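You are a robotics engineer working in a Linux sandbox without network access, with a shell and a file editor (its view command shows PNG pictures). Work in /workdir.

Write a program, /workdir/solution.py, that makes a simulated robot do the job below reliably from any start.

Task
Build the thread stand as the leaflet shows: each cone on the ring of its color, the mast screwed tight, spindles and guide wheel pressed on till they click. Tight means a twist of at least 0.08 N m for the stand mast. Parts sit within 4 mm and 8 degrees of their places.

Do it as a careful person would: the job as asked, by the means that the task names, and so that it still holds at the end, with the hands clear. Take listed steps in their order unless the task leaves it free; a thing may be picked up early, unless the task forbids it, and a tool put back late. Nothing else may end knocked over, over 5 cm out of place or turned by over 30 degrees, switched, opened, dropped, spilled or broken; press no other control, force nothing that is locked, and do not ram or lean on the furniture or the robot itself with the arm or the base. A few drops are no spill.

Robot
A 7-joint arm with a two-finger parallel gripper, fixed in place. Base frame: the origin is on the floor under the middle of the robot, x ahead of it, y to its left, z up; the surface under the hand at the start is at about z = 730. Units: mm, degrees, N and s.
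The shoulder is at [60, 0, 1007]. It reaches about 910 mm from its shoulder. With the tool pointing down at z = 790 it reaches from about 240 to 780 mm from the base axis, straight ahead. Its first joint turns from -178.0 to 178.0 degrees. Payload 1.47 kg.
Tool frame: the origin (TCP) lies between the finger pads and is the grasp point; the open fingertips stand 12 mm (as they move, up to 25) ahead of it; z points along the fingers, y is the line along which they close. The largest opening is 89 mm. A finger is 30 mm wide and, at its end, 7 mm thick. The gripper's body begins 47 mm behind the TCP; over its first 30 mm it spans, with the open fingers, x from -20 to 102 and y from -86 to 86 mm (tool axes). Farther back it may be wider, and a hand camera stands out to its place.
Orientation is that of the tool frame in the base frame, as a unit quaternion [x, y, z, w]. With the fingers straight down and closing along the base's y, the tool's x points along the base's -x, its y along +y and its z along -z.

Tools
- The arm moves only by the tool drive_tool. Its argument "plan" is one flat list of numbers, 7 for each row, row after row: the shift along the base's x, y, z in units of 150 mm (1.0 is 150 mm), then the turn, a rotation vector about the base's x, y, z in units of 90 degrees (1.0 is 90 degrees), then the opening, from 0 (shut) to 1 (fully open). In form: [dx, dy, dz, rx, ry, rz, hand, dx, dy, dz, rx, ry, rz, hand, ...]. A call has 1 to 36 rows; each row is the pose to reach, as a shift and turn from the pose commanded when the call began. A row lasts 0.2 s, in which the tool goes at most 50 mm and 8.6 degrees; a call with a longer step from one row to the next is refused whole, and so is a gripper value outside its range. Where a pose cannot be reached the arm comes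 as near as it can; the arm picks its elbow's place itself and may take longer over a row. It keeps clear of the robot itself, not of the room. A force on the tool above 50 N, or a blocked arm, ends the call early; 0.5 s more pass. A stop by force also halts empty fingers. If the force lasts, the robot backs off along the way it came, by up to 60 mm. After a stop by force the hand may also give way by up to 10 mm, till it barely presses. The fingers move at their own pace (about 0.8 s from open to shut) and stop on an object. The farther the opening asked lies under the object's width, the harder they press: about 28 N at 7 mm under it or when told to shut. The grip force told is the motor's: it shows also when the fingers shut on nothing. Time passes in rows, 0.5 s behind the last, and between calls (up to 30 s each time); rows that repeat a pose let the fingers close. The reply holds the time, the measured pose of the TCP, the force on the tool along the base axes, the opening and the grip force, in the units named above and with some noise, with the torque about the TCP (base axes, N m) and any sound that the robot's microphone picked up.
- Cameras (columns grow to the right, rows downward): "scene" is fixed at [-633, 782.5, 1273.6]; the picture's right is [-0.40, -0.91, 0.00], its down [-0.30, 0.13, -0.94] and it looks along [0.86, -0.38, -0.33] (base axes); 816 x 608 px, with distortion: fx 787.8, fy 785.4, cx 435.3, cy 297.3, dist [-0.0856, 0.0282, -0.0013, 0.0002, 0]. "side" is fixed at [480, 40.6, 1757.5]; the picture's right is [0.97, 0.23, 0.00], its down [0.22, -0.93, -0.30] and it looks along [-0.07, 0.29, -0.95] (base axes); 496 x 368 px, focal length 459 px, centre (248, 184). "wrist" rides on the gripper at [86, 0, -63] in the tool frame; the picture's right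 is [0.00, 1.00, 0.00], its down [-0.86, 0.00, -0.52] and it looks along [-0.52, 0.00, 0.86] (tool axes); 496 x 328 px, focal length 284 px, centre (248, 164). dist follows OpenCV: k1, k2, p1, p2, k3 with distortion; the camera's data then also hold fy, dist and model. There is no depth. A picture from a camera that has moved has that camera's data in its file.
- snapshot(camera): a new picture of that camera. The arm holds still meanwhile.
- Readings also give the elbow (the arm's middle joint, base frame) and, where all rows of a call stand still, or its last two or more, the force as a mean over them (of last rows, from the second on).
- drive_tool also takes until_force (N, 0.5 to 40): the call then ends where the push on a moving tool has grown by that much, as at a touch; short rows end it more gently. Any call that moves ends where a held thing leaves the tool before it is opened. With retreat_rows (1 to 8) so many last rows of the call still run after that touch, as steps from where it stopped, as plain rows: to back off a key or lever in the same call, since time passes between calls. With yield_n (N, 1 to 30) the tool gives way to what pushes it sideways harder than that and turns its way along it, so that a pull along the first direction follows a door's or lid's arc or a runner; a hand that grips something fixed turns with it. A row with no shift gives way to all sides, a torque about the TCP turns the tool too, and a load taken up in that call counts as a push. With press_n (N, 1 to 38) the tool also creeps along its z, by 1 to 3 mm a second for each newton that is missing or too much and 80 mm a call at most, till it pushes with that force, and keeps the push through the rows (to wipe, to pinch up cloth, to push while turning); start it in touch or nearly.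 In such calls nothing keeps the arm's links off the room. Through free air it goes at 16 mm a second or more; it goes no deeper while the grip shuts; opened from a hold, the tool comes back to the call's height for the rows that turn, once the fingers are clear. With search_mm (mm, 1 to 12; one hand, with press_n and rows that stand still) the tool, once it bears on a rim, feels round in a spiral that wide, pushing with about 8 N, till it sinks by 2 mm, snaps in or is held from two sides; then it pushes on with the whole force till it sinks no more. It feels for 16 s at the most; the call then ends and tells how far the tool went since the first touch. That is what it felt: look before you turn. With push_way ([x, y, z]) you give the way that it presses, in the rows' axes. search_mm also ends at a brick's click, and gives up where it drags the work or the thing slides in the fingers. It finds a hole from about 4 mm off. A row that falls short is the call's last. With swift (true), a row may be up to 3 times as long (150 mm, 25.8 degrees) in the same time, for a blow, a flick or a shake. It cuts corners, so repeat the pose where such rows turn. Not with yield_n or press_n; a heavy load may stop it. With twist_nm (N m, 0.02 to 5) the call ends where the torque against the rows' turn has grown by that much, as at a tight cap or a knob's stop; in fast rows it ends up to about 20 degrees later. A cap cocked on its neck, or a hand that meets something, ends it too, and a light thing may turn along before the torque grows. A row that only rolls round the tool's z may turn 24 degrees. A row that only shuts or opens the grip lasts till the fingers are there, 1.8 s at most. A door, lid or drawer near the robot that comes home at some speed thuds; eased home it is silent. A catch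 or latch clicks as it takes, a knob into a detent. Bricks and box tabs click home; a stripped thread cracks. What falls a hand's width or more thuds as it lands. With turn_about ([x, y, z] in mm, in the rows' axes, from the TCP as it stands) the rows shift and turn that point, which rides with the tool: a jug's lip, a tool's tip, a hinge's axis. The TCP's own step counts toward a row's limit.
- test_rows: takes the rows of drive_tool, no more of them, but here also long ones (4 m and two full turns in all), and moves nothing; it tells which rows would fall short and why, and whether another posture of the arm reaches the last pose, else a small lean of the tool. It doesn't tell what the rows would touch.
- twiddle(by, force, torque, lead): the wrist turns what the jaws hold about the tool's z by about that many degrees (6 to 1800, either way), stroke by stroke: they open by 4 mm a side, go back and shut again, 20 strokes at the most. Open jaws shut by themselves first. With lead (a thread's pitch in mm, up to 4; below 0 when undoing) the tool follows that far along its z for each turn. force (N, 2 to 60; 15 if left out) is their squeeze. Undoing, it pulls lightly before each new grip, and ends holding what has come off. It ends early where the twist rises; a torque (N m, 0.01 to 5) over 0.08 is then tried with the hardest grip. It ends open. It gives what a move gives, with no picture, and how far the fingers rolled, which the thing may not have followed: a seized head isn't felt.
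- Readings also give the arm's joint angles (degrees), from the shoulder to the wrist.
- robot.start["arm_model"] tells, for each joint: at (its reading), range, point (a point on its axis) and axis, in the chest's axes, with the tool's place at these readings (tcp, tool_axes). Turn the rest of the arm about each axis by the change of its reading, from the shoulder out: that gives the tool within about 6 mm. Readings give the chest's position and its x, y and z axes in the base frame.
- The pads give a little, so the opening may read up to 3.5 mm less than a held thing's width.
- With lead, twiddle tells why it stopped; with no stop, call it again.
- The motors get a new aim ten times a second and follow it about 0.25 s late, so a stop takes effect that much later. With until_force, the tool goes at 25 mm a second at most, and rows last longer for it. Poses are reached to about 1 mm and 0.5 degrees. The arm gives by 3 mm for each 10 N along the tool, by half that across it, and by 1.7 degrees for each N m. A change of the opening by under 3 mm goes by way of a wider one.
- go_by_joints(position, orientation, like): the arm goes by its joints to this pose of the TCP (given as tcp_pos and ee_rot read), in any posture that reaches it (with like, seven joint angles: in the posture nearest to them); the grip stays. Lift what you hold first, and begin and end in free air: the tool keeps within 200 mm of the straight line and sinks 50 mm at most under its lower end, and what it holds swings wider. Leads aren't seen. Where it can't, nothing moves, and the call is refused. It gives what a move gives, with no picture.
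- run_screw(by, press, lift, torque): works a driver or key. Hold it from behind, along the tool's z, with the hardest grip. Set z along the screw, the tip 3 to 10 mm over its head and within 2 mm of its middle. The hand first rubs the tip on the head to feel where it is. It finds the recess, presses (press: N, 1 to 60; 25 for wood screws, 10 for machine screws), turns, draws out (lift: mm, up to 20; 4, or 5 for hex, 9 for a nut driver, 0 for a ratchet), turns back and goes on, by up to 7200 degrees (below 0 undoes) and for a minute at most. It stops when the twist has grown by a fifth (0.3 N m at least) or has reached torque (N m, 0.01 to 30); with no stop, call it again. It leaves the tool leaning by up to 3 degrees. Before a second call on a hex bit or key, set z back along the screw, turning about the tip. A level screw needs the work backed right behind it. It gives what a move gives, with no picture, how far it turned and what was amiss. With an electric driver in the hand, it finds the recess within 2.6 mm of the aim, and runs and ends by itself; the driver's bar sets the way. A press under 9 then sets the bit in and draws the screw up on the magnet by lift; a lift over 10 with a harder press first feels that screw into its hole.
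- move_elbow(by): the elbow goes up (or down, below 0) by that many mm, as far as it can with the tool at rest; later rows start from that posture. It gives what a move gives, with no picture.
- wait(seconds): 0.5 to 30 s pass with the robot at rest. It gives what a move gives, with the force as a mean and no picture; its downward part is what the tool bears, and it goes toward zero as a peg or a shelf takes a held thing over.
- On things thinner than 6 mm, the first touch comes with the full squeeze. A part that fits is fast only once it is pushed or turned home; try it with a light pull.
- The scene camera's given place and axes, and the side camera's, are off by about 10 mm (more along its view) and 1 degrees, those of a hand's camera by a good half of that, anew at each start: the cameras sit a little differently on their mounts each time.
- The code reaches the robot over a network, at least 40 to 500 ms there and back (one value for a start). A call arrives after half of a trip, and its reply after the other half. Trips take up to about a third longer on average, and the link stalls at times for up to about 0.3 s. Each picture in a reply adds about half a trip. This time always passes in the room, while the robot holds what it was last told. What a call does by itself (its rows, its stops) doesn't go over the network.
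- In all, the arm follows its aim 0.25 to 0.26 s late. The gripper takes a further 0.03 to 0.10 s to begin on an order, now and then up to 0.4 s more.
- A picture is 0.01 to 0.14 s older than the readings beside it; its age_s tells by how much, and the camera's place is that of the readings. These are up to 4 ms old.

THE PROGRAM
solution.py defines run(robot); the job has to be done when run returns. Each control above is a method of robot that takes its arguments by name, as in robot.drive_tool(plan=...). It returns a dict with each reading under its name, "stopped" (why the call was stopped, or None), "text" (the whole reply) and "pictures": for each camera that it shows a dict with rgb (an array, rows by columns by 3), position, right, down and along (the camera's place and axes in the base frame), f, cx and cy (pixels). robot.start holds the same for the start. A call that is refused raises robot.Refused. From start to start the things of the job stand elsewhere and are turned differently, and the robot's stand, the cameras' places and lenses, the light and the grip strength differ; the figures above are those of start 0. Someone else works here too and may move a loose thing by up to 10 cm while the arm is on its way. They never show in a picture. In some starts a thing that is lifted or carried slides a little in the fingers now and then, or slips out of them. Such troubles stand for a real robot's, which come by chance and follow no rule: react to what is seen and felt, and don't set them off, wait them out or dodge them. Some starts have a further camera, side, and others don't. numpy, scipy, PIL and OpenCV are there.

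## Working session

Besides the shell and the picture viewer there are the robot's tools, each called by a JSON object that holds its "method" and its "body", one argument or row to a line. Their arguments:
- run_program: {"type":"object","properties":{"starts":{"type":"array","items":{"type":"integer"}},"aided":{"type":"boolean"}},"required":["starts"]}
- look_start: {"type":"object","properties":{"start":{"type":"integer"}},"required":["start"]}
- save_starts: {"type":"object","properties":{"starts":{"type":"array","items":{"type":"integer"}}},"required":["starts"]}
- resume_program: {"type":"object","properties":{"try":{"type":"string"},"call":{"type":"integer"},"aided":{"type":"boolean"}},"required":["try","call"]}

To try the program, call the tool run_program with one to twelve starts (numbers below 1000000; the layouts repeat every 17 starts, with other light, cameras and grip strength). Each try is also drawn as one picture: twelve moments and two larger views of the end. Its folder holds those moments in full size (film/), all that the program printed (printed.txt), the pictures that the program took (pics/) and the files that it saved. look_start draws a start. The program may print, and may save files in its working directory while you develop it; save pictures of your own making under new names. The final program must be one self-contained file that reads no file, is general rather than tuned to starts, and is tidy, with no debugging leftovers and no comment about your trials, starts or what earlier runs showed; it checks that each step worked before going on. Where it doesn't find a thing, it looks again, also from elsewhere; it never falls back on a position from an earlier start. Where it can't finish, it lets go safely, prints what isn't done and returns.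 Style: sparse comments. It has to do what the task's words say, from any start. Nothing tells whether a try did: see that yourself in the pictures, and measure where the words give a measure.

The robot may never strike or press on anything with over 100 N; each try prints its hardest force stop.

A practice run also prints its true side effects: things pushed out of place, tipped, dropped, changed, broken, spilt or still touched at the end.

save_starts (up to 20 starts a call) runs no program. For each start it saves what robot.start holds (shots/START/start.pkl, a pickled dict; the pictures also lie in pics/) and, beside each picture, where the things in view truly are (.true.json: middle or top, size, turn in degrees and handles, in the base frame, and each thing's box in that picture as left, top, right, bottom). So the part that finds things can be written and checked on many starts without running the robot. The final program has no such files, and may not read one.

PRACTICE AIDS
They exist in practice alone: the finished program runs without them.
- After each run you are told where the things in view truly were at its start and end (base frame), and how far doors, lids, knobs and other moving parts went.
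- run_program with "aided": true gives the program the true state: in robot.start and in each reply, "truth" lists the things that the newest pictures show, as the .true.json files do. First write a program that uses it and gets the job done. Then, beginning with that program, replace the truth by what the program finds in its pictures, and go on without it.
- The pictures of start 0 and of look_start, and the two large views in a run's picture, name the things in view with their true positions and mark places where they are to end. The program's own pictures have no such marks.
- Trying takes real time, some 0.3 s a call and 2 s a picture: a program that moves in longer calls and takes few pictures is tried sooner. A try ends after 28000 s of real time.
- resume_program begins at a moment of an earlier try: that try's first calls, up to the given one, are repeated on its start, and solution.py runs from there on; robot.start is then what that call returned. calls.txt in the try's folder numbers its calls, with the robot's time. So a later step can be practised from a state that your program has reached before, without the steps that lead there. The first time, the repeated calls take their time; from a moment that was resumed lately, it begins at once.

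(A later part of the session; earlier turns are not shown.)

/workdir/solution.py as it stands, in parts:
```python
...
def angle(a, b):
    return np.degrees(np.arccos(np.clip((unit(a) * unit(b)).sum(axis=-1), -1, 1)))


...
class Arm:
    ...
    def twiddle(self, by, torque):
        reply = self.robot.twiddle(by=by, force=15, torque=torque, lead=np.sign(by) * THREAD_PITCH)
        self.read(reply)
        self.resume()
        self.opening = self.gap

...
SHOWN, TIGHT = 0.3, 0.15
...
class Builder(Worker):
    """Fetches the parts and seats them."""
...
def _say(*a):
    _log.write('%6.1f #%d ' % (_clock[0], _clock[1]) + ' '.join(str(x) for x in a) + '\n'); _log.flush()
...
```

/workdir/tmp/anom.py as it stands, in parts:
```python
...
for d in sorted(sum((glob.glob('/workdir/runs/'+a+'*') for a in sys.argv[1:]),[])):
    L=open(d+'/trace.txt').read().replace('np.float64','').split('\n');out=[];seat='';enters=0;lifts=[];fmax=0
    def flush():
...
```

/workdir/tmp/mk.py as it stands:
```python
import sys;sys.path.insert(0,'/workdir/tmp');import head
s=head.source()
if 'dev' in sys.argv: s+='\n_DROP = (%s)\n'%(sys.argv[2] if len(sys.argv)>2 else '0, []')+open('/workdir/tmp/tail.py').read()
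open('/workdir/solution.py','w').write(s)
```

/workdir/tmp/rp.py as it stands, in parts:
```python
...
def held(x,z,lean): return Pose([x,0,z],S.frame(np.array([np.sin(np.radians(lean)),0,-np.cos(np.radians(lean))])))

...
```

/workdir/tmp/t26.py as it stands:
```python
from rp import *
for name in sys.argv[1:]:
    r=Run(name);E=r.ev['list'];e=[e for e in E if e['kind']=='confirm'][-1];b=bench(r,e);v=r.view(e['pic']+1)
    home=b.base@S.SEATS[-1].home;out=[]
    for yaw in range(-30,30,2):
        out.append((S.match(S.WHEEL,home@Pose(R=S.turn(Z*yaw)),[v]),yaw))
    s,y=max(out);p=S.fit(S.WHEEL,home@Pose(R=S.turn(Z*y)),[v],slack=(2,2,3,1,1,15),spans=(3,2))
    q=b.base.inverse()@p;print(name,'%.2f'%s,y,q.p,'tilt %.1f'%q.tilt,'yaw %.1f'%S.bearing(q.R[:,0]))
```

View /workdir/runs/024_start62/film.png

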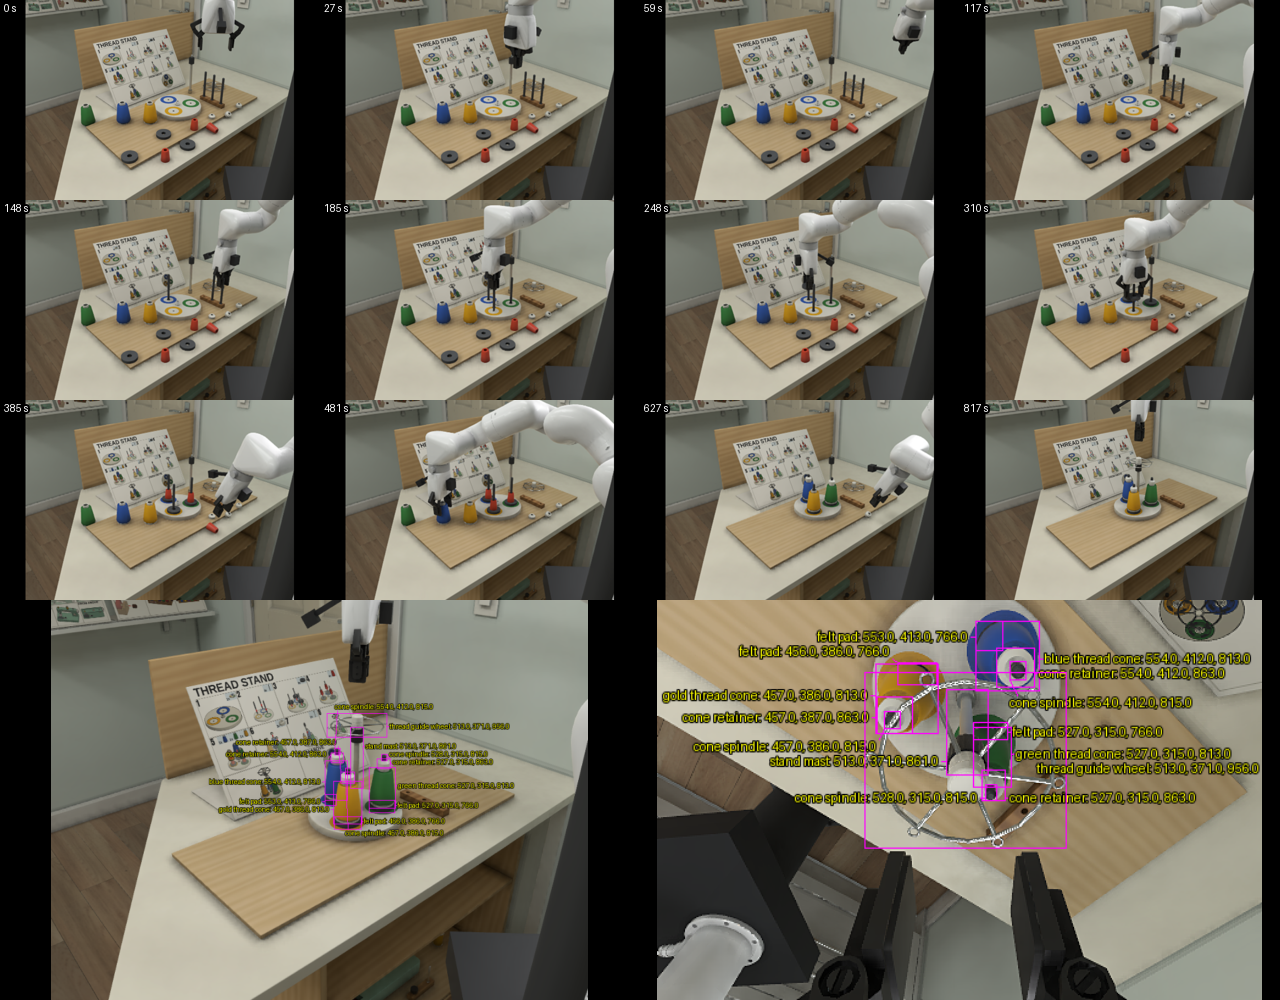

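{"method": "run_program", "body": {
  "starts": [64,65,66,67,68,69,70,71]
}}

```text
start 64: the program ran to its end; ended at 712 s after 376 calls; force stops 0; side effects: none; picture: runs/025_start64/film.png
truly, at the start (base frame, mm): felt pad middle [252.0, 274.0, 735.0], turned -106.0 degrees; cone holder middle [118.0, 397.0, 750.0], turned 4.0 degrees; gold thread cone middle [365.0, 557.0, 783.0], turned -119.0 degrees; cone retainer middle [296.0, 218.0, 737.0], turned -11.0 degrees; felt pad middle [195.0, 446.0, 746.0], turned 118.0 degrees; cone holder middle [353.0, 255.0, 761.0], turned -57.0 degrees; green thread cone middle [265.0, 640.0, 783.0], turned -45.0 degrees; cone retainer middle [460.0, 82.0, 737.0], turned -126.0 degrees; felt pad middle [320.0, 457.0, 746.0], turned -45.0 degrees; cone holder middle [409.0, 213.0, 761.0], turned 24.0 degrees; blue thread cone middle [29.0, 435.0, 753.0], turned -43.0 degrees; cone retainer middle [523.0, 18.0, 737.0], turned 170.0 degrees; cone spindle middle [536.0, 253.0, 810.0], turned -45.0 degrees; cone spindle middle [502.0, 219.0, 810.0], turned -45.0 degrees; cone spindle middle [468.0, 185.0, 810.0], turned -45.0 degrees; stand mast middle [598.0, 315.0, 836.0], turned -45.0 degrees
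truly, at the end (base frame, mm): felt pad middle [386.0, 386.0, 766.0], turned -76.0 degrees; cone holder middle [484.0, 412.0, 791.0], turned -82.0 degrees; gold thread cone middle [387.0, 387.0, 813.0], turned -169.0 degrees; cone retainer middle [483.0, 413.0, 863.0], turned -69.0 degrees; felt pad middle [456.0, 315.0, 766.0], turned 72.0 degrees; cone holder middle [457.0, 315.0, 791.0], turned -69.0 degrees; green thread cone middle [457.0, 316.0, 813.0], turned -43.0 degrees; cone retainer middle [386.0, 386.0, 863.0], turned -127.0 degrees; felt pad middle [484.0, 412.0, 766.0], turned -61.0 degrees; cone holder middle [386.0, 386.0, 791.0], turned 38.0 degrees; blue thread cone middle [485.0, 412.0, 813.0], turned 7.0 degrees; cone retainer middle [457.0, 315.0, 863.0], turned -143.0 degrees; cone spindle middle [483.0, 412.0, 815.0], turned -66.0 degrees; cone spindle middle [457.0, 315.0, 815.0], turned -60.0 degrees; cone spindle middle [386.0, 386.0, 815.0], turned 15.0 degrees; stand mast middle [442.0, 371.0, 861.0], turned -46.0 degrees

start 65: the program ran to its end; ended at 714 s after 405 calls; force stops 0; side effects: none; picture: runs/025_start65/film.png
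truly, at the start (base frame, mm): felt pad middle [96.0, 682.0, 746.0], turned -45.0 degrees; cone holder middle [137.0, 552.0, 761.0], turned 47.0 degrees; gold thread cone middle [229.0, 811.0, 777.0], turned 28.0 degrees; cone retainer middle [339.0, 224.0, 744.0], turned 76.0 degrees; felt pad middle [155.0, 623.0, 746.0], turned -45.0 degrees; cone holder middle [81.0, 507.0, 761.0], turned -50.0 degrees; green thread cone middle [159.0, 746.0, 783.0], turned -45.0 degrees; cone retainer middle [218.0, 331.0, 737.0], turned 99.0 degrees; felt pad middle [146.0, 410.0, 743.0], turned 124.0 degrees; cone holder middle [279.0, 254.0, 750.0], turned -176.0 degrees; blue thread cone middle [220.0, 685.0, 783.0], turned -45.0 degrees; cone retainer middle [522.0, 141.0, 743.0], turned 78.0 degrees; cone spindle middle [430.0, 359.0, 810.0], turned -45.0 degrees; cone spindle middle [396.0, 325.0, 810.0], turned -45.0 degrees; cone spindle middle [362.0, 291.0, 810.0], turned -45.0 degrees; stand mast middle [492.0, 421.0, 836.0], turned -45.0 degrees
truly, at the end (base frame, mm): felt pad middle [377.0, 518.0, 766.0], turned -104.0 degrees; cone holder middle [352.0, 421.0, 791.0], turned 24.0 degrees; gold thread cone middle [280.0, 492.0, 813.0], turned 14.0 degrees; cone retainer middle [280.0, 492.0, 863.0], turned 174.0 degrees; felt pad middle [350.0, 421.0, 766.0], turned -45.0 degrees; cone holder middle [377.0, 518.0, 791.0], turned -53.0 degrees; green thread cone middle [351.0, 421.0, 813.0], turned -105.0 degrees; cone retainer middle [377.0, 519.0, 863.0], turned 38.0 degrees; felt pad middle [280.0, 492.0, 766.0], turned 103.0 degrees; cone holder middle [280.0, 492.0, 791.0], turned -168.0 degrees; blue thread cone middle [377.0, 518.0, 813.0], turned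 -68.0 degrees; cone retainer middle [351.0, 421.0, 863.0], turned 173.0 degrees; cone spindle middle [280.0, 492.0, 815.0], turned -33.0 degrees; cone spindle middle [351.0, 421.0, 815.0], turned -30.0 degrees; cone spindle middle [377.0, 518.0, 815.0], turned -46.0 degrees; stand mast middle [336.0, 477.0, 861.0], turned -11.0 degrees

start 66: the program ran to its end; ended at 720 s after 371 calls; force stops 0; side effects: none; picture: runs/025_start66/film.png
truly, at the start (base frame, mm): felt pad middle [118.0, 574.0, 746.0], turned 80.0 degrees; cone holder middle [206.0, 414.0, 750.0], turned -107.0 degrees; gold thread cone middle [318.0, 650.0, 783.0], turned 95.0 degrees; cone retainer middle [653.0, 179.0, 737.0], turned 96.0 degrees; felt pad middle [226.0, 623.0, 746.0], turned -45.0 degrees; cone holder middle [256.0, 438.0, 761.0], turned 111.0 degrees; green thread cone middle [230.0, 746.0, 783.0], turned -45.0 degrees; cone retainer middle [679.0, 398.0, 744.0], turned 176.0 degrees; felt pad middle [148.0, 485.0, 744.0], turned 28.0 degrees; cone holder middle [298.0, 300.0, 750.0], turned -180.0 degrees; blue thread cone middle [317.0, 796.0, 777.0], turned 107.0 degrees; cone retainer middle [602.0, 152.0, 744.0], turned 39.0 degrees; cone spindle middle [501.0, 359.0, 810.0], turned -45.0 degrees; cone spindle middle [467.0, 325.0, 810.0], turned -45.0 degrees; cone spindle middle [433.0, 291.0, 810.0], turned -45.0 degrees; stand mast middle [562.0, 421.0, 836.0], turned -45.0 degrees
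truly, at the end (base frame, mm): felt pad middle [422.0, 421.0, 766.0], turned 22.0 degrees; cone holder middle [351.0, 492.0, 791.0], turned -158.0 degrees; gold thread cone middle [351.0, 492.0, 813.0], turned 46.0 degrees; cone retainer middle [448.0, 519.0, 863.0], turned 111.0 degrees; felt pad middle [448.0, 519.0, 766.0], turned -73.0 degrees; cone holder middle [422.0, 422.0, 791.0], turned 97.0 degrees; green thread cone middle [421.0, 422.0, 813.0], turned -71.0 degrees; cone retainer middle [351.0, 492.0, 863.0], turned -161.0 degrees; felt pad middle [351.0, 492.0, 766.0], turned -16.0 degrees; blue thread cone middle [447.0, 520.0, 813.0], turned 16.0 degrees; cone retainer middle [421.0, 421.0, 863.0], turned 126.0 degrees; cone spindle middle [448.0, 518.0, 815.0], turned -45.0 degrees; cone spindle middle [351.0, 492.0, 815.0], turned -8.0 degrees; cone spindle middle [422.0, 421.0, 815.0], turned -45.0 degrees; stand mast middle [407.0, 477.0, 861.0], turned -46.0 degrees; thread guide wheel middle [407.0, 477.0, 956.0], turned -74.0 degrees
Trying again: the fingers didn't get hold of the cone holder.

start 67: the program ran to its end; ended at 791 s after 419 calls; force stops 0; side effects: none; picture: runs/025_start67/film.png
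truly, at the start (base frame, mm): felt pad middle [343.0, 250.0, 743.0], turned 138.0 degrees; cone holder middle [502.0, 177.0, 761.0], turned -42.0 degrees; gold thread cone middle [689.0, 260.0, 772.0], turned 85.0 degrees; cone retainer middle [372.0, -301.0, 748.0], turned 155.0 degrees; felt pad middle [513.0, 268.0, 746.0], turned -119.0 degrees; cone holder middle [388.0, -51.0, 761.0], turned 124.0 degrees; green thread cone middle [606.0, 220.0, 783.0], turned -77.0 degrees; cone retainer middle [429.0, -443.0, 737.0], turned 145.0 degrees; felt pad middle [324.0, 118.0, 735.0], turned -145.0 degrees; cone holder middle [323.0, 29.0, 750.0], turned 57.0 degrees; blue thread cone middle [504.0, 104.0, 783.0], turned -10.0 degrees; cone retainer middle [601.0, -277.0, 748.0], turned -33.0 degrees; cone spindle middle [508.0, -200.0, 810.0], turned -90.0 degrees; cone spindle middle [460.0, -200.0, 810.0], turned -90.0 degrees; cone spindle middle [412.0, -200.0, 810.0], turned -90.0 degrees; stand mast middle [595.0, -200.0, 836.0], turned -90.0 degrees
truly, at the end (base frame, mm): felt pad middle [496.0, 1.0, 766.0], turned 148.0 degrees; cone holder middle [496.0, 1.0, 791.0], turned -66.0 degrees; gold thread cone middle [496.0, 0.0, 813.0], turned 38.0 degrees; cone retainer middle [583.0, -50.0, 863.0], turned -178.0 degrees; felt pad middle [583.0, -50.0, 766.0], turned 151.0 degrees; cone holder middle [582.0, -50.0, 791.0], turned 97.0 degrees; green thread cone middle [497.0, -100.0, 813.0], turned -96.0 degrees; cone retainer middle [496.0, -100.0, 863.0], turned -127.0 degrees; felt pad middle [496.0, -100.0, 766.0], turned -143.0 degrees; cone holder middle [496.0, -99.0, 791.0], turned 72.0 degrees; blue thread cone middle [584.0, -49.0, 813.0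], turned -43.0 degrees; cone retainer middle [496.0, 0.0, 863.0], turned 41.0 degrees; cone spindle middle [496.0, -100.0, 815.0], turned -121.0 degrees; cone spindle middle [496.0, 0.0, 815.0], turned -30.0 degrees; cone spindle middle [583.0, -50.0, 815.0], turned -22.0 degrees; stand mast middle [525.0, -50.0, 861.0], turned -83.0 degrees
Trying again: the fingers didn't get hold of the felt pad.

start 68: the program ran to its end; ended at 772 s after 396 calls; force stops 0; side effects: none; picture: runs/025_start68/film.png
truly, at the start (base frame, mm): felt pad middle [314.0, 284.0, 735.0], turned 116.0 degrees; cone holder middle [279.0, 369.0, 761.0], turned -6.0 degrees; gold thread cone middle [166.0, 427.0, 772.0], turned -89.0 degrees; cone retainer middle [426.0, 179.0, 737.0], turned -23.0 degrees; felt pad middle [332.0, 517.0, 746.0], turned -45.0 degrees; cone holder middle [209.0, 528.0, 761.0], turned 125.0 degrees; green thread cone middle [369.0, 638.0, 783.0], turned -98.0 degrees; cone retainer middle [809.0, 239.0, 748.0], turned -158.0 degrees; felt pad middle [391.0, 457.0, 746.0], turned -45.0 degrees; cone holder middle [342.0, 384.0, 761.0], turned 52.0 degrees; blue thread cone middle [465.0, 559.0, 783.0], turned 155.0 degrees; cone retainer middle [578.0, 155.0, 748.0], turned -43.0 degrees; cone spindle middle [607.0, 253.0, 810.0], turned -45.0 degrees; cone spindle middle [573.0, 219.0, 810.0], turned -45.0 degrees; cone spindle middle [539.0, 185.0, 810.0], turned -45.0 degrees; stand mast middle [668.0, 315.0, 836.0], turned -45.0 degrees
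truly, at the end (base frame, mm): felt pad middle [554.0, 412.0, 766.0], turned 130.0 degrees; cone holder middle [457.0, 386.0, 791.0], turned -10.0 degrees; gold thread cone middle [458.0, 387.0, 813.0], turned -113.0 degrees; cone retainer middle [554.0, 412.0, 863.0], turned -23.0 degrees; felt pad middle [528.0, 315.0, 766.0], turned -104.0 degrees; cone holder middle [554.0, 412.0, 791.0], turned 81.0 degrees; green thread cone middle [528.0, 316.0, 813.0], turned -158.0 degrees; cone retainer middle [457.0, 386.0, 863.0], turned 97.0 degrees; felt pad middle [457.0, 386.0, 766.0], turned -45.0 degrees; cone holder middle [528.0, 315.0, 791.0], turned 53.0 degrees; blue thread cone middle [555.0, 412.0, 813.0], turned 163.0 degrees; cone retainer middle [528.0, 315.0, 863.0], turned 17.0 degrees; cone spindle middle [457.0, 386.0, 815.0], turned -31.0 degrees; cone spindle middle [528.0, 315.0, 815.0], turned -67.0 degrees; cone spindle middle [554.0, 412.0, 815.0], turned -60.0 degrees; stand mast middle [513.0, 371.0, 861.0], turned 1.0 degrees

start 69: the program ran to its end; ended at 766 s after 405 calls; force stops 0; side effects: none; picture: runs/025_start69/film.png
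truly, at the start (base frame, mm): felt pad middle [434.0, 266.0, 746.0], turned -3.0 degrees; cone holder middle [318.0, -11.0, 750.0], turned -85.0 degrees; gold thread cone middle [584.0, 172.0, 783.0], turned -52.0 degrees; cone retainer middle [463.0, -299.0, 748.0], turned -155.0 degrees; felt pad middle [338.0, 207.0, 742.0], turned -69.0 degrees; cone holder middle [470.0, 192.0, 761.0], turned 135.0 degrees; green thread cone middle [642.0, 270.0, 783.0], turned 146.0 degrees; cone retainer middle [318.0, -71.0, 737.0], turned 180.0 degrees; felt pad middle [500.0, 97.0, 746.0], turned -90.0 degrees; cone holder middle [389.0, -9.0, 761.0], turned -155.0 degrees; blue thread cone middle [384.0, 114.0, 783.0], turned 57.0 degrees; cone retainer middle [547.0, -197.0, 748.0], turned -180.0 degrees; cone spindle middle [508.0, -200.0, 810.0], turned -90.0 degrees; cone spindle middle [460.0, -200.0, 810.0], turned -90.0 degrees; cone spindle middle [412.0, -200.0, 810.0], turned -90.0 degrees; stand mast middle [595.0, -200.0, 836.0], turned -90.0 degrees
truly, at the end (base frame, mm): felt pad middle [496.0, -100.0, 766.0], turned -80.0 degrees; cone holder middle [496.0, 1.0, 791.0], turned -41.0 degrees; gold thread cone middle [497.0, 0.0, 813.0], turned -96.0 degrees; cone retainer middle [496.0, -100.0, 863.0], turned -156.0 degrees; felt pad middle [496.0, 1.0, 766.0], turned -160.0 degrees; cone holder middle [583.0, -50.0, 791.0], turned 60.0 degrees; green thread cone middle [496.0, -100.0, 813.0], turned 140.0 degrees; cone retainer middle [583.0, -50.0, 863.0], turned 179.0 degrees; felt pad middle [583.0, -50.0, 766.0], turned -120.0 degrees; cone holder middle [496.0, -100.0, 791.0], turned 157.0 degrees; blue thread cone middle [584.0, -50.0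, 813.0], turned 37.0 degrees; cone retainer middle [496.0, 0.0, 863.0], turned -134.0 degrees; cone spindle middle [583.0, -50.0, 815.0], turned -45.0 degrees; cone spindle middle [496.0, -100.0, 815.0], turned -98.0 degrees; cone spindle middle [496.0, 0.0, 815.0], turned -24.0 degrees; stand mast middle [525.0, -50.0, 861.0], turned -82.0 degrees

start 70: the program ran to its end; ended at 738 s after 399 calls; force stops 0; side effects: none; picture: runs/025_start70/film.png
truly, at the start (base frame, mm): felt pad middle [386.0, 771.0, 742.0], turned 110.0 degrees; cone holder middle [390.0, 548.0, 761.0], turned -154.0 degrees; gold thread cone middle [458.0, 589.0, 783.0], turned -45.0 degrees; cone retainer middle [544.0, 175.0, 748.0], turned -87.0 degrees; felt pad middle [212.0, 577.0, 746.0], turned -76.0 degrees; cone holder middle [357.0, 387.0, 761.0], turned -103.0 degrees; green thread cone middle [306.0, 541.0, 783.0], turned 128.0 degrees; cone retainer middle [494.0, 209.0, 744.0], turned 27.0 degrees; felt pad middle [248.0, 443.0, 742.0], turned 158.0 degrees; cone holder middle [440.0, 237.0, 750.0], turned 95.0 degrees; blue thread cone middle [397.0, 650.0, 783.0], turned -45.0 degrees; cone retainer middle [619.0, 195.0, 748.0], turned 90.0 degrees; cone spindle middle [607.0, 324.0, 810.0], turned -45.0 degrees; cone spindle middle [573.0, 290.0, 810.0], turned -45.0 degrees; cone spindle middle [539.0, 256.0, 810.0], turned -45.0 degrees; stand mast middle [668.0, 385.0, 836.0], turned -45.0 degrees
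truly, at the end (base frame, mm): felt pad middle [528.0, 385.0, 766.0], turned -159.0 degrees; cone holder middle [527.0, 385.0, 791.0], turned -173.0 degrees; gold thread cone middle [456.0, 458.0, 813.0], turned -15.0 degrees; cone retainer middle [528.0, 386.0, 863.0], turned -87.0 degrees; felt pad middle [554.0, 483.0, 766.0], turned -151.0 degrees; cone holder middle [553.0, 482.0, 791.0], turned -81.0 degrees; green thread cone middle [528.0, 386.0, 813.0], turned 121.0 degrees; cone retainer middle [456.0, 457.0, 863.0], turned 136.0 degrees; felt pad middle [457.0, 457.0, 766.0], turned 128.0 degrees; cone holder middle [457.0, 457.0, 791.0], turned 98.0 degrees; blue thread cone middle [554.0, 482.0, 813.0], turned -70.0 degrees; cone retainer middle [554.0, 483.0, 863.0], turned 150.0 degrees; cone spindle middle [457.0, 457.0, 815.0], turned -33.0 degrees; cone spindle middle [528.0, 386.0, 815.0], turned -33.0 degrees; cone spindle middle [554.0, 483.0, 815.0], turned 14.0 degrees; stand mast middle [513.0, 442.0, 861.0], turned -27.0 degrees

start 71: the program ran to its end; ended at 806 s after 414 calls; force stops 0; side effects: none; picture: runs/025_start71/film.png
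truly, at the start (base frame, mm): felt pad middle [306.0, 319.0, 742.0], turned 4.0 degrees; cone holder middle [219.0, 608.0, 761.0], turned 9.0 degrees; gold thread cone middle [165.0, 556.0, 783.0], turned 133.0 degrees; cone retainer middle [620.0, 299.0, 748.0], turned 137.0 degrees; felt pad middle [296.0, 552.0, 746.0], turned -45.0 degrees; cone holder middle [176.0, 480.0, 761.0], turned -119.0 degrees; green thread cone middle [269.0, 666.0, 783.0], turned 129.0 degrees; cone retainer middle [378.0, 266.0, 748.0], turned -67.0 degrees; felt pad middle [356.0, 493.0, 746.0], turned -45.0 degrees; cone holder middle [273.0, 479.0, 761.0], turned 92.0 degrees; blue thread cone middle [441.0, 743.0, 753.0], turned -61.0 degrees; cone retainer middle [680.0, 367.0, 748.0], turned 133.0 degrees; cone spindle middle [571.0, 288.0, 810.0], turned -45.0 degrees; cone spindle middle [537.0, 254.0, 810.0], turned -45.0 degrees; cone spindle middle [504.0, 221.0, 810.0], turned -45.0 degrees; stand mast middle [633.0, 350.0, 836.0], turned -45.0 degrees
truly, at the end (base frame, mm): felt pad middle [422.0, 421.0, 766.0], turned -52.0 degrees; cone holder middle [421.0, 421.0, 791.0], turned -49.0 degrees; gold thread cone middle [421.0, 422.0, 813.0], turned 117.0 degrees; cone retainer middle [492.0, 350.0, 863.0], turned 152.0 degrees; felt pad middle [519.0, 447.0, 766.0], turned -90.0 degrees; cone holder middle [492.0, 350.0, 791.0], turned -148.0 degrees; green thread cone middle [493.0, 352.0, 813.0], turned 44.0 degrees; cone retainer middle [518.0, 448.0, 863.0], turned -52.0 degrees; felt pad middle [493.0, 351.0, 766.0], turned -59.0 degrees; cone holder middle [518.0, 447.0, 791.0], turned 68.0 degrees; blue thread cone middle [517.0, 449.0, 813.0], turned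 -53.0 degrees; cone retainer middle [421.0, 422.0, 863.0], turned 178.0 degrees; cone spindle middle [518.0, 447.0, 815.0], turned -71.0 degrees; cone spindle middle [492.0, 350.0, 815.0], turned -20.0 degrees; cone spindle middle [421.0, 422.0, 815.0], turned -64.0 degrees; stand mast middle [477.0, 407.0, 861.0], turned 46.0 degrees
```

```bash
cd /workdir; python3 tmp/anom.py 025 | grep -v "go_by"; cd tmp; export OMP_NUM_THREADS=1 OPENBLAS_NUM_THREADS=1; python3 t26.py $(cd ../runs; ls -d 025*); for s in 66 67; do grep -n -B8 -A18 "didn't get hold" ../runs/025_start$s/trace.txt | head -34 | grep "inspected\|identify\|set_opening<pick\|lower<pick" | cut -c1-200; done
```

```text
== 025_start64 lifts 0 0 -0.5 -0.5 0.5 1 -2 -1 -1 1 -1 -1 -1 0.5 0 0 0 cpu 102.98
     9 blue cone: picked blue cone cost 13.3 width 46.8 gap 47.7 tool tilt 22 [55.4 -0.0 24.4] lean -75.1
== 025_start65 lifts -0.5 -1.5 -1 -2 1.5 1 0 -2 0 -0.5 0 0 -0.5 -1 0 -1 -1.5 #405 cpu 1
     14 retainer: picked retainer cost 9.8 width 26.6 gap 26.8 tool tilt 13 [13.3 0.0 28.2] lean -29.9
== 025_start66 lifts -0.5 -0.5 0 -2 -0.5 0 -1.5 -1.5 -1 -1.2 0 0 0 0 2.5 0 -1.5 #371 cpu 1
     7 cone holder:  301.8 #180 !! pick Setback the fingers didn't get hold of the cone holder
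     7 cone holder:  301.8 #180 !! pick Setback the fingers didn't get hold of the cone holder
     7 cone holder:  303.6 #181 LOST cone holder [256.0 438.5 741.0] tilt 0.0@119
     14 retainer: picked retainer cost 12.2 width 26.6 gap 26.8 tool tilt 16 [-15.9 -0.0 25.7] lean 60.0
== 025_start67 lifts 0 -0.5 0 0 1 1 -0.5 -0.5 0.5 -1 -0.5 0 0 -0.5 1 0 -0.5  #419 cpu 
     1 spindle: 2 entries
     5 felt pad:  284.2 #164 !! pick Setback the fingers didn't get hold of the felt pad
     5 felt pad:  284.2 #164 !! pick Setback the fingers didn't get hold of the felt pad
     5 felt pad:  286.1 #165 LOST felt pad [344.3 250.1 737.4] tilt 16.7@179
     16 guide wheel: 2 entries
== 025_start68 lifts 0 0 0.5 0 -0.5 0.5 -1.5 0 0 -1 -1.5 -2 -0.5 -0.5 -2 -0.5 -1.5 cpu 122.95
     14 retainer: picked retainer cost 17.4 width 26.6 gap 26.9 tool tilt 60 [-3.8 0.0 21.8] lean -120.0
     14 retainer:  563.9 #338 SET DOWN retainer [204.6 513.6 755.3] tilt 92.9@-105
     14 retainer: picked retainer cost 12.5 width 26.6 gap 27.0 tool tilt 26 [-5.7 -0.0 25.4] lean 59.9
== 025_start69 lifts 0 -1 0 0.5 0 -1 0 0 -2 -0.5 0 -0.5 -1 0 0 0.5 0 4 #405 cpu
     14 retainer: picked retainer cost 9.8 width 26.6 gap 26.7 tool tilt 30 [13.7 -0.0 27.5] lean -30.2
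== 025_start70 lifts 0 -0.5 0.5 1.5 -0.1 0 0 0.5 0 -0.5 0 -1 -0.5 0 0 0 0 #399 cpu 1
     4 felt pad: picked felt pad cost 16.7 width 54.0 gap 53.5 tool tilt 59 [-17.1 0.0 16.6] lean 75.1
     15 mast:  576.6 #359 confirm False lift 5.4 lost False
== 025_start71 lifts 0 0 -0.5 1 0 -1.5 -1 -1 -1 -2 -2 -1.5 -0.5 0 -1 -0.5 -1.5 #414 cpu 1
     9 blue cone: picked blue cone cost 17.9 width 55.6 gap 55.2 tool tilt 34 [16.8 0.0 5.2] lean -130.1
     9 blue cone:  419.8 #237 SET DOWN blue cone [282.8 523.7 769.9] tilt 97.8@-120
     9 blue cone: picked blue cone cost 11.1 width 46.9 gap 47.0 tool tilt 37 [49.3 0.0 44.9] lean -60.0
     13 retainer: picked retainer cost 9.4 width 26.6 gap 26.9 tool tilt 29 [14.4 0.0 27.8] lean -30.0
     14 retainer:  619.0 #355 SET DOWN mast [164.2 539.2 741.1] tilt 0.1@-154
025_start64 0.57 0 [  0.1  -0.2 182.6] tilt 0.2 yaw -0.5
025_start65 0.46 0 [  0.4   0.1 182.9] tilt 0.3 yaw 1.7
025_start66 0.57 2 [ -0.1   0.3 181.9] tilt 0.2 yaw 1.4
025_start67 0.57 0 [ -0.2  -0.3 182.2] tilt 0.4 yaw 0.5
025_start68 0.51 -2 [  0.2   0.  183.1] tilt 0.2 yaw 0.7
025_start69 0.57 2 [ -0.3   0.1 182. ] tilt 0.3 yaw -0.4
025_start70 0.58 0 [  0.2  -0.1 182.5] tilt 0.3 yaw 0.1
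025_start71 0.56 0 [  0.3   0.1 182.6] tilt 0.3 yaw 0.9
211- 293.3 #175 inspected cone holder [256.0 438.5 741.0] tilt 0.0@119 mid [256.  438.5 761. ]
213- 298.9 #178    drive 5 {'until_force': 5} follow<lower<pick<fetch [255.5, 438.4, 780.6] F [-0.5, 0.2, -0.3] gap 44.8 J3 14 J7 72  
214- 300.3 #179    drive 2  set_opening<pick<fetch<install [255.3, 438.2, 780.4] F [-0.4, 0.6, -0.1] gap 0.1 J3 14 J7 72  
215- 301.8 #180    drive 2  set_opening<pick<fetch<install [255.3, 438.2, 780.4] F [-0.2, 0.3, 0.4] gap 44.9 J3 14 J7 72  
228- 316.0 #190 identify ['cone holder'] {} True [('cone holder', '[221.4 496.4 741.0] tilt 0.0@-18', 0.82)]
231- 320.3 #193 inspected cone holder [221.4 496.7 741.0] tilt 0.0@152 mid [221.4 496.7 761. ]
233- 325.9 #196    drive 5 {'until_force': 5} follow<lower<pick<fetch [221.9, 496.5, 779.8] F [1.1, -0.2, 0.6] gap 44.9 J3 28 J7 41  
234- 327.4 #197    drive 2  set_opening<pick<fetch<install [221.8, 496.7, 780.0] F [0.4, 0.0, 0.4] gap 27.2 J3 28 J7 41  
187- 271.4 #157 inspected felt pad [344.3 250.1 737.4] tilt 16.7@179 mid [342.8 250.1 742.2]
189- 279.1 #160    drive 5 {'until_force': 5} follow<lower<pick<fetch [337.7, 248.7, 759.8] F [-0.2, 0.1, 0.3] gap 71.4 J3 29 J7 -96  
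192- 282.5 #163    drive 2  set_opening<pick<fetch<install [335.9, 250.0, 760.7] F [-1.3, -0.6, 2.2] gap 0.1 J3 29 J7 -96  
193- 284.2 #164    drive 2  set_opening<pick<fetch<install [337.0, 250.2, 761.0] F [0.2, -0.5, -0.1] gap 72.0 J3 29 J7 -96  
206- 298.6 #174 identify ['felt pad'] {} True [('felt pad', '[309.3 209.6 730.0] tilt 0.0@72', 0.72)]
209- 303.2 #177 inspected felt pad [309.4 209.2 730.0] tilt 0.0@-28 mid [309.4 209.2 735. ]
211- 309.0 #180    drive 4 {'until_force': 5} follow<lower<pick<fetch [310.0, 209.5, 753.0] F [-0.3, -0.3, 0.3] gap 72.0 J3 102 J7 35  
214- 312.3 #183    drive 2  set_opening<pick<fetch<install [309.7, 208.4, 754.4] F [-0.2, 0.0, -0.4] gap 54.0 J3 101 J7 35  
```

```bash
cd /workdir; f() { sed 's/np.float64//g; s/  */ /g' | cut -c1-190; }; awk '/==== install 1 /,/==== install 2 /' runs/025_start67/trace.txt | sed -n 10,40p | f; echo; awk '/==== install 16 /,0' runs/025_start67/trace.txt | sed -n 9,40p | f; echo;  awk '/==== install 15 /,/==== install 16 /' runs/025_start70/trace.txt | sed -n 4,60p | f
```

```text
 146.9 #78 drive 11 follow<travel<deliver<install [496.1, -100.5, 905.8] F [-0.2, 0.4, 0.4] gap 10.0 J3 31 J7 -13 
 146.9 #78 held [0.3 -0.0 122.8] lean -0.1
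 146.9 #79 pic 20 picture<measure<deliver<install
 146.9 #79 measured [0.4 -0.1 122.8] lean -0.1
 149.2 #80 drive 4 {'until_force': 4} follow<move<enter<deliver [494.5, -99.4, 886.4] F [0.9, 0.6, 0.4] gap 10.0 J3 31 J7 -12 
 150.1 #81 drive 1 follow<align<enter<deliver [494.4, -99.7, 887.8] F [0.1, 0.4, -0.4] gap 10.0 J3 31 J7 -12 
 151.0 #82 drive 1 follow<align<enter<deliver [495.2, -100.9, 887.7] F [-0.1, 0.5, -0.1] gap 10.0 J3 31 J7 -12 
 151.8 #83 drive 1 follow<align<enter<deliver [495.3, -100.8, 887.7] F [0.8, 0.3, -0.3] gap 10.0 J3 31 J7 -12 
 154.5 #84 drive 10 {'press_n': 8} press<push<enter<deliver [497.3, -101.1, 882.7] F [-0.2, 1.3, 6.8] gap 10.0 J3 31 J7 -11 
 156.4 #85 drive 6 follow<move<rise<enter [495.7, -101.1, 901.8] F [0.7, 0.2, 0.3] gap 10.0 J3 31 J7 -12 
 156.4 #85 held [0.4 -0.1 122.8] lean -0.1
 156.4 #86 pic 21 picture<measure<enter<deliver
 156.4 #86 measured [1.0 -0.1 122.8] lean -0.4
 158.5 #87 drive 4 {'until_force': 4} follow<move<enter<deliver [494.7, -99.2, 886.4] F [0.0, 0.5, -0.6] gap 10.0 J3 30 J7 -11 
 159.4 #88 drive 1 follow<align<enter<deliver [495.9, -100.5, 887.9] F [0.4, -0.1, 0.1] gap 10.0 J3 30 J7 -11 
 160.3 #89 drive 1 follow<align<enter<deliver [495.6, -100.4, 887.5] F [-0.2, 0.7, 0.0] gap 10.0 J3 30 J7 -11 
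 161.3 #90 drive 1 follow<align<enter<deliver [496.5, -99.7, 887.5] F [1.0, 0.4, 0.1] gap 10.0 J3 30 J7 -11 
 163.9 #91 drive 10 {'press_n': 8} press<push<enter<deliver [496.4, -100.3, 870.9] F [-3.7, 0.9, 9.0] gap 10.0 J3 30 J7 -10 ['heard: snap']
 165.6 #92 drive 5 {'press_n': 12} press<push<enter<deliver [496.3, -100.2, 870.9] F [-3.7, 0.9, 14.0] gap 10.0 J3 30 J7 -10 
 167.3 #93 drive 2 set_opening<release<deliver<install [496.3, -100.2, 870.9] F [-0.1, -0.2, 0.0] gap 23.5 J3 30 J7 -10 
 168.6 #94 drive 3 follow<move<rise<release [497.3, -100.9, 915.1] F [-0.1, -0.5, 0.2] gap 23.5 J3 29 J7 -13 
 168.6 #95 pic 22 picture<confirm<install<persist
 168.6 #95 confirm True lift -0.5 lost False
 168.6 #95 installed True
 168.6 #95 ==== install 2 spindle

 763.2 #400 drive 2 set_opening<pick<fetch<install [595.1, -395.7, 777.8] F [0.6, -0.1, -0.6] gap 22.2 J3 -8 J7 -21 
 764.9 #401 drive 5 follow<move<rise<pick [595.7, -395.8, 807.8] F [-0.4, 0.2, -0.4] gap 22.2 J3 -9 J7 -21 
 764.9 #401 picked guide wheel cost 1.5 width 21.6 gap 22.2 tool tilt 0 [-0.3 0.0 36.8] lean 0.1
 769.4 #403 drive 18 follow<travel<deliver<install [522.9, -50.0, 1015.1] F [-0.1, 0.2, 0.0] gap 22.2 J3 6 J7 -63 
 769.4 #403 held [-0.3 0.0 36.8] lean 0.1
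 769.4 #404 pic 70 picture<measure<deliver<install
 769.4 #404 measured [-0.9 0.1 36.7] lean 1.7
 771.5 #405 drive 5 {'until_force': 4} follow<move<enter<deliver [526.3, -49.8, 996.3] F [0.9, -0.2, 0.3] gap 22.2 J3 6 J7 -65 
 772.4 #406 drive 1 follow<align<enter<deliver [526.3, -50.0, 996.3] F [0.2, 0.0, -0.8] gap 22.2 J3 6 J7 -64 
 773.3 #407 drive 1 follow<align<enter<deliver [525.2, -50.3, 995.7] F [0.0, -0.6, -0.6] gap 22.2 J3 6 J7 -64 
 776.0 #408 drive 10 {'press_n': 8} press<push<enter<deliver [525.4, -50.4, 991.5] F [-5.1, 0.3, 7.4] gap 22.2 J3 6 J7 -64 
 777.9 #409 drive 6 follow<move<rise<enter [526.5, -48.6, 1010.3] F [0.0, -0.5, -1.1] gap 22.2 J3 6 J7 -64 
 777.9 #409 held [-0.9 0.1 36.7] lean 1.7
 777.9 #410 pic 71 picture<measure<enter<deliver
 777.9 #410 measured [-0.7 0.0 36.8] lean 1.4
 779.9 #411 drive 4 {'until_force': 4} follow<move<enter<deliver [524.5, -51.0, 996.0] F [0.8, -0.3, -0.4] gap 22.2 J3 5 J7 -65 
 780.7 #412 drive 1 follow<align<enter<deliver [523.8, -50.5, 996.9] F [-0.2, -0.2, 0.4] gap 22.2 J3 5 J7 -65 
 781.6 #413 drive 1 follow<align<enter<deliver [524.9, -49.8, 995.6] F [0.2, 0.3, 0.3] gap 22.2 J3 5 J7 -65 
 784.3 #414 drive 10 {'press_n': 8} press<push<enter<deliver [524.8, -50.3, 985.7] F [-0.9, -0.1, -1.2] gap 22.2 J3 5 J7 -65 
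 786.0 #415 drive 5 {'press_n': 12} press<push<enter<deliver [525.0, -50.1, 979.9] F [-4.6, -0.1, 11.8] gap 22.2 J3 5 J7 -65 ['heard: snap']
 787.7 #416 drive 2 set_opening<release<deliver<install [524.8, -50.1, 979.8] F [0.6, -0.7, -0.6] gap 35.5 J3 5 J7 -65 
 789.0 #417 drive 3 follow<move<rise<release [525.6, -50.7, 1023.8] F [-0.4, 0.0, 0.5] gap 35.5 J3 5 J7 -65 
 789.0 #418 pic 72 picture<confirm<install<persist
 789.0 #418 confirm True lift -0.5 lost False
 789.0 #418 installed True
 790.7 #419 drive 3 follow<move<rise<rise_to [526.1, -49.5, 1063.2] F [0.5, -0.4, 0.0] gap 35.5 J3 5 J7 -64 
 790.7 #419 cpu 98.832462863

 543.9 #336 inspected mast [668.4 385.2 741.0] tilt 0.0@-71 mid [668.4 385.2 836.2]
 547.5 #338 drive 4 follow<travel<pick<fetch [667.9, 382.4, 970.7] F [0.4, -0.3, -0.1] gap 43.1 J3 10 J7 -49 
 550.6 #339 drive 6 {'until_force': 5} follow<lower<pick<fetch [668.2, 382.6, 916.6] F [0.4, -0.4, -0.1] gap 43.1 J3 11 J7 -50 
 552.0 #340 drive 2 set_opening<pick<fetch<install [668.1, 382.5, 916.6] F [0.1, 0.7, -0.9] gap 24.7 J3 11 J7 -50 
 553.7 #341 drive 5 follow<move<rise<pick [667.0, 382.6, 946.5] F [0.0, -0.8, -1.1] gap 24.7 J3 11 J7 -50 
 553.7 #341 picked mast cost 3.9 width 24.4 gap 24.7 tool tilt 15 [-43.2 -0.0 170.2] lean 15.1
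 556.9 #343 drive 12 follow<travel<deliver<install [514.4, 442.7, 976.1] F [0.4, 0.5, -1.2] gap 24.7 J3 19 J7 -64 
 556.9 #343 held [-43.2 -0.0 170.2] lean 15.1
 556.9 #344 pic 64 picture<measure<deliver<install
 556.9 #344 measured [-43.1 -0.6 170.1] lean 15.0
 559.1 #345 drive 5 {'until_force': 4} follow<move<enter<deliver [514.2, 438.7, 956.9] F [0.1, 0.0, -0.8] gap 24.7 J3 19 J7 -65 
 559.9 #346 drive 1 follow<align<enter<deliver [514.2, 438.8, 956.9] F [-0.2, -0.3, -0.3] gap 24.7 J3 19 J7 -65 
 560.7 #347 drive 1 follow<align<enter<deliver [514.6, 439.5, 957.9] F [0.3, -0.5, -0.5] gap 24.7 J3 19 J7 -65 
 561.6 #348 drive 1 follow<align<enter<deliver [514.4, 439.4, 957.6] F [-0.5, -0.4, -0.9] gap 24.7 J3 19 J7 -65 
 562.4 #349 drive 1 follow<align<enter<deliver [513.2, 439.0, 957.4] F [-0.2, 0.1, -0.6] gap 24.7 J3 19 J7 -65 
 565.0 #350 drive 10 {'press_n': 5} press<push<enter<deliver [513.6, 439.3, 945.3] F [-1.3, -0.6, 4.7] gap 24.7 J3 19 J7 -66 
 566.7 #351 drive 2 set_opening<release<deliver<install [513.6, 439.2, 945.2] F [-1.1, 0.4, 0.7] gap 38.7 J3 19 J7 -66 
 567.9 #352 drive 3 follow<move<rise<release [513.0, 438.5, 992.7] F [0.0, 0.5, 0.6] gap 38.7 J3 19 J7 -64 
 567.9 #353 pic 65 picture<confirm<install<persist
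 571.3 #355 drive 10 follow<travel<look<confirm [468.8, 383.6, 975.2] F [0.1, 0.0, 0.3] gap 0.1 J3 20 J7 -62 
 571.3 #356 pic 66 picture<look<confirm<install
 576.6 #358 drive 20 follow<travel<look<confirm [466.7, 412.1, 987.3] F [0.4, 0.4, 0.5] gap 0.1 J3 18 J7 64 
 576.6 #359 pic 67 picture<look<confirm<install
 576.6 #359 confirm False lift 5.4 lost False
 576.6 #359 installed False
 576.6 #359 ==== install 15 mast
 580.3 #361 drive 9 follow<travel<pick<fetch [511.5, 441.2, 996.8] F [0.5, 0.4, 0.2] gap 42.5 J3 17 J7 55 
 583.3 #362 drive 6 {'until_force': 5} follow<lower<pick<fetch [512.9, 442.1, 945.9] F [0.2, 0.6, -0.7] gap 42.5 J3 17 J7 56 
 584.7 #363 drive 2 set_opening<pick<fetch<install [512.8, 442.0, 946.1] F [-0.3, 0.2, -0.2] gap 24.8 J3 17 J7 56 
 587.1 #364 drive 9 {'until_force': 5} follow<move<pick<fetch [512.9, 442.3, 952.7] F [0.3, -0.4, -0.7] gap 24.8 J3 17 J7 56 
 588.7 #365 drive 5 follow<move<rise<pick [513.2, 441.8, 983.0] F [0.3, -0.1, -2.0] gap 24.8 J3 17 J7 55 
 588.7 #365 picked mast cost 0.8 width 24.4 gap 24.8 tool tilt 0 [-0.5 -0.0 175.7] lean 0.2
 590.5 #367 drive 5 follow<travel<deliver<install [513.0, 442.3, 975.5] F [0.1, 0.5, -0.3] gap 24.8 J3 15 J7 64 
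 590.5 #367 held [-0.5 -0.0 175.7] lean 0.2
 590.5 #368 pic 68 picture<measure<deliver<install
 590.5 #368 measured [-0.3 -0.6 175.6] lean 0.0
 592.6 #369 drive 5 {'until_force': 4} follow<move<enter<deliver [512.6, 441.4, 957.4] F [-0.5, -0.2, -0.1] gap 24.8 J3 15 J7 64 
 593.4 #370 drive 1 follow<align<enter<deliver [512.6, 441.5, 957.7] F [-0.1, -0.7, 0.3] gap 24.8 J3 15 J7 64 
 594.3 #371 drive 1 follow<align<enter<deliver [512.5, 441.6, 957.6] F [0.5, 0.3, 0.2] gap 24.8 J3 15 J7 64 
 595.1 #372 drive 1 follow<align<enter<deliver [512.8, 440.2, 958.3] F [-0.3, -0.5, -0.6] gap 24.8 J3 15 J7 64 
 595.9 #373 drive 1 follow<align<enter<deliver [512.8, 440.3, 958.1] F [0.4, -0.6, -0.4] gap 24.8 J3 15 J7 64 
 596.7 #374 drive 1 follow<align<enter<deliver [512.9, 440.3, 958.0] F [0.6, 0.8, -1.5] gap 24.8 J3 15 J7 64 
 599.3 #375 drive 10 {'press_n': 5} press<push<enter<deliver [512.9, 441.5, 945.9] F [0.7, 1.2, 4.3] gap 24.8 J3 15 J7 64 
 660.0 #376 twidd 0 {'by': 1440, 'force': 15, 'torque': 0.15, 'lead': (1.25)} twiddle<screw<deliver<install [512.6, 442.0, 944.0] F [-0.1, 0.1, 0.4] gap 37.4 J3 -9 J7 156 
 705.5 #377 twidd 0 {'by': 1440, 'force': 15, 'torque': 0.15, 'lead': (1.25)} twiddle<screw<deliver<install [512.4, 441.7, 943.2] F [-0.3, -0.5, -0.1] gap 37.4 J3 13 J7 20 the twist at the w
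 707.0 #378 drive 2 set_opening<release<deliver<install [512.4, 441.7, 943.2] F [0.3, 0.7, -0.8] gap 38.8 J3 13 J7 20 
 708.2 #379 drive 3 follow<move<rise<release [510.8, 442.3, 993.5] F [0.6, 0.4, -0.8] gap 38.8 J3 13 J7 20 
 708.2 #380 pic 69 picture<confirm<install<persist
 708.2 #380 confirm True lift 0.0 lost False
 708.2 #380 installed True
 708.2 #380 ==== install 16 guide wheel
```

```bash
cd /workdir; cat > tmp/faults.py <<'EOF'

_seen = set()
_old_screw, _old_confirm = Builder.screw, Builder.confirm
def _screw(s, m):
    if 'half' not in _seen and angle(m.held.axis, -Z) < 2.5:
        _seen.add('half'); s.arm.twiddle(1300, TIGHT); _say('FAULT half'); return
    _old_screw(s, m)
def _confirm(s, t, seat):
    out = _old_confirm(s, t, seat)
    if out and s.done in (1, 4, 7, 10, 13, 15, 16) and s.done not in _seen:
        _seen.add(s.done); t.home = None; t.perched = True; _say('FAULT perched'); return False
    return out
Builder.screw, Builder.confirm = _screw, _confirm
EOF
python3 tmp/mk.py dev; cat tmp/faults.py >> solution.py
```

```text
(no output)
```

{"method": "run_program", "body": {
  "starts": [72,78]
}}

```text
start 72: the program ran to its end; ended at 1165 s after 517 calls; force stops 0; side effects: none; picture: runs/026_start72/film.png
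truly, at the start (base frame, mm): felt pad middle [488.0, 228.0, 746.0], turned 171.0 degrees; cone holder middle [697.0, 307.0, 743.0], turned -121.0 degrees; gold thread cone middle [358.0, -16.0, 783.0], turned 133.0 degrees; cone retainer middle [381.0, -259.0, 748.0], turned -161.0 degrees; felt pad middle [318.0, 216.0, 735.0], turned -92.0 degrees; cone holder middle [406.0, 322.0, 761.0], turned 150.0 degrees; green thread cone middle [523.0, 384.0, 783.0], turned -89.0 degrees; cone retainer middle [363.0, -214.0, 748.0], turned -91.0 degrees; felt pad middle [327.0, 352.0, 735.0], turned 70.0 degrees; cone holder middle [479.0, 303.0, 761.0], turned -68.0 degrees; blue thread cone middle [638.0, 374.0, 783.0], turned -138.0 degrees; cone retainer middle [535.0, -331.0, 737.0], turned -74.0 degrees; cone spindle middle [508.0, -100.0, 810.0], turned -90.0 degrees; cone spindle middle [460.0, -100.0, 810.0], turned -90.0 degrees; cone spindle middle [412.0, -100.0, 810.0], turned -90.0 degrees; stand mast middle [595.0, -100.0, 836.0], turned -90.0 degrees
truly, at the end (base frame, mm): felt pad middle [496.0, 100.0, 766.0], turned 142.0 degrees; cone holder middle [496.0, 100.0, 791.0], turned -82.0 degrees; gold thread cone middle [496.0, 99.0, 813.0], turned 157.0 degrees; cone retainer middle [496.0, 0.0, 863.0], turned -145.0 degrees; felt pad middle [583.0, 49.0, 766.0], turned -107.0 degrees; cone holder middle [583.0, 49.0, 791.0], turned 150.0 degrees; green thread cone middle [496.0, -1.0, 813.0], turned 151.0 degrees; cone retainer middle [496.0, 100.0, 863.0], turned -1.0 degrees; felt pad middle [497.0, -1.0, 766.0], turned 8.0 degrees; cone holder middle [496.0, -1.0, 791.0], turned -90.0 degrees; blue thread cone middle [585.0, 50.0, 813.0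], turned 157.0 degrees; cone retainer middle [583.0, 50.0, 863.0], turned 52.0 degrees; cone spindle middle [583.0, 50.0, 815.0], turned -91.0 degrees; cone spindle middle [496.0, 0.0, 815.0], turned -61.0 degrees; cone spindle middle [496.0, 100.0, 815.0], turned -30.0 degrees; stand mast middle [525.0, 50.0, 861.0], turned -85.0 degrees
Trying again: the retainer slipped out of the fingers.

start 78: the program ran to its end; ended at 1120 s after 535 calls; force stops 0; side effects: none; picture: runs/026_start78/film.png
truly, at the start (base frame, mm): felt pad middle [230.0, 391.0, 742.0], turned 169.0 degrees; cone holder middle [149.0, 471.0, 750.0], turned 66.0 degrees; gold thread cone middle [408.0, 705.0, 777.0], turned 58.0 degrees; cone retainer middle [349.0, 328.0, 748.0], turned 57.0 degrees; felt pad middle [296.0, 552.0, 746.0], turned -45.0 degrees; cone holder middle [218.0, 567.0, 761.0], turned 132.0 degrees; green thread cone middle [306.0, 713.0, 783.0], turned -39.0 degrees; cone retainer middle [487.0, 118.0, 737.0], turned 62.0 degrees; felt pad middle [356.0, 493.0, 746.0], turned -45.0 degrees; cone holder middle [316.0, 286.0, 750.0], turned -1.0 degrees; blue thread cone middle [361.0, 614.0, 783.0], turned -45.0 degrees; cone retainer middle [406.0, 252.0, 748.0], turned 76.0 degrees; cone spindle middle [571.0, 288.0, 810.0], turned -45.0 degrees; cone spindle middle [537.0, 254.0, 810.0], turned -45.0 degrees; cone spindle middle [504.0, 221.0, 810.0], turned -45.0 degrees; stand mast middle [633.0, 350.0, 836.0], turned -45.0 degrees
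truly, at the end (base frame, mm): felt pad middle [421.0, 421.0, 766.0], turned 81.0 degrees; cone holder middle [492.0, 351.0, 791.0], turned 6.0 degrees; gold thread cone middle [421.0, 421.0, 813.0], turned -3.0 degrees; cone retainer middle [493.0, 351.0, 863.0], turned 11.0 degrees; felt pad middle [493.0, 350.0, 766.0], turned -105.0 degrees; cone holder middle [518.0, 448.0, 791.0], turned 129.0 degrees; green thread cone middle [494.0, 351.0, 813.0], turned -51.0 degrees; cone retainer middle [519.0, 448.0, 863.0], turned 152.0 degrees; felt pad middle [519.0, 447.0, 766.0], turned -44.0 degrees; cone holder middle [422.0, 422.0, 791.0], turned -55.0 degrees; blue thread cone middle [519.0, 447.0, 813.0], turned -83.0 degrees; cone retainer middle [421.0, 421.0, 863.0], turned 92.0 degrees; cone spindle middle [519.0, 448.0, 815.0], turned -45.0 degrees; cone spindle middle [493.0, 351.0, 815.0], turned -32.0 degrees; cone spindle middle [422.0, 421.0, 815.0], turned -9.0 degrees; stand mast middle [478.0, 407.0, 861.0], turned 6.0 degrees
```

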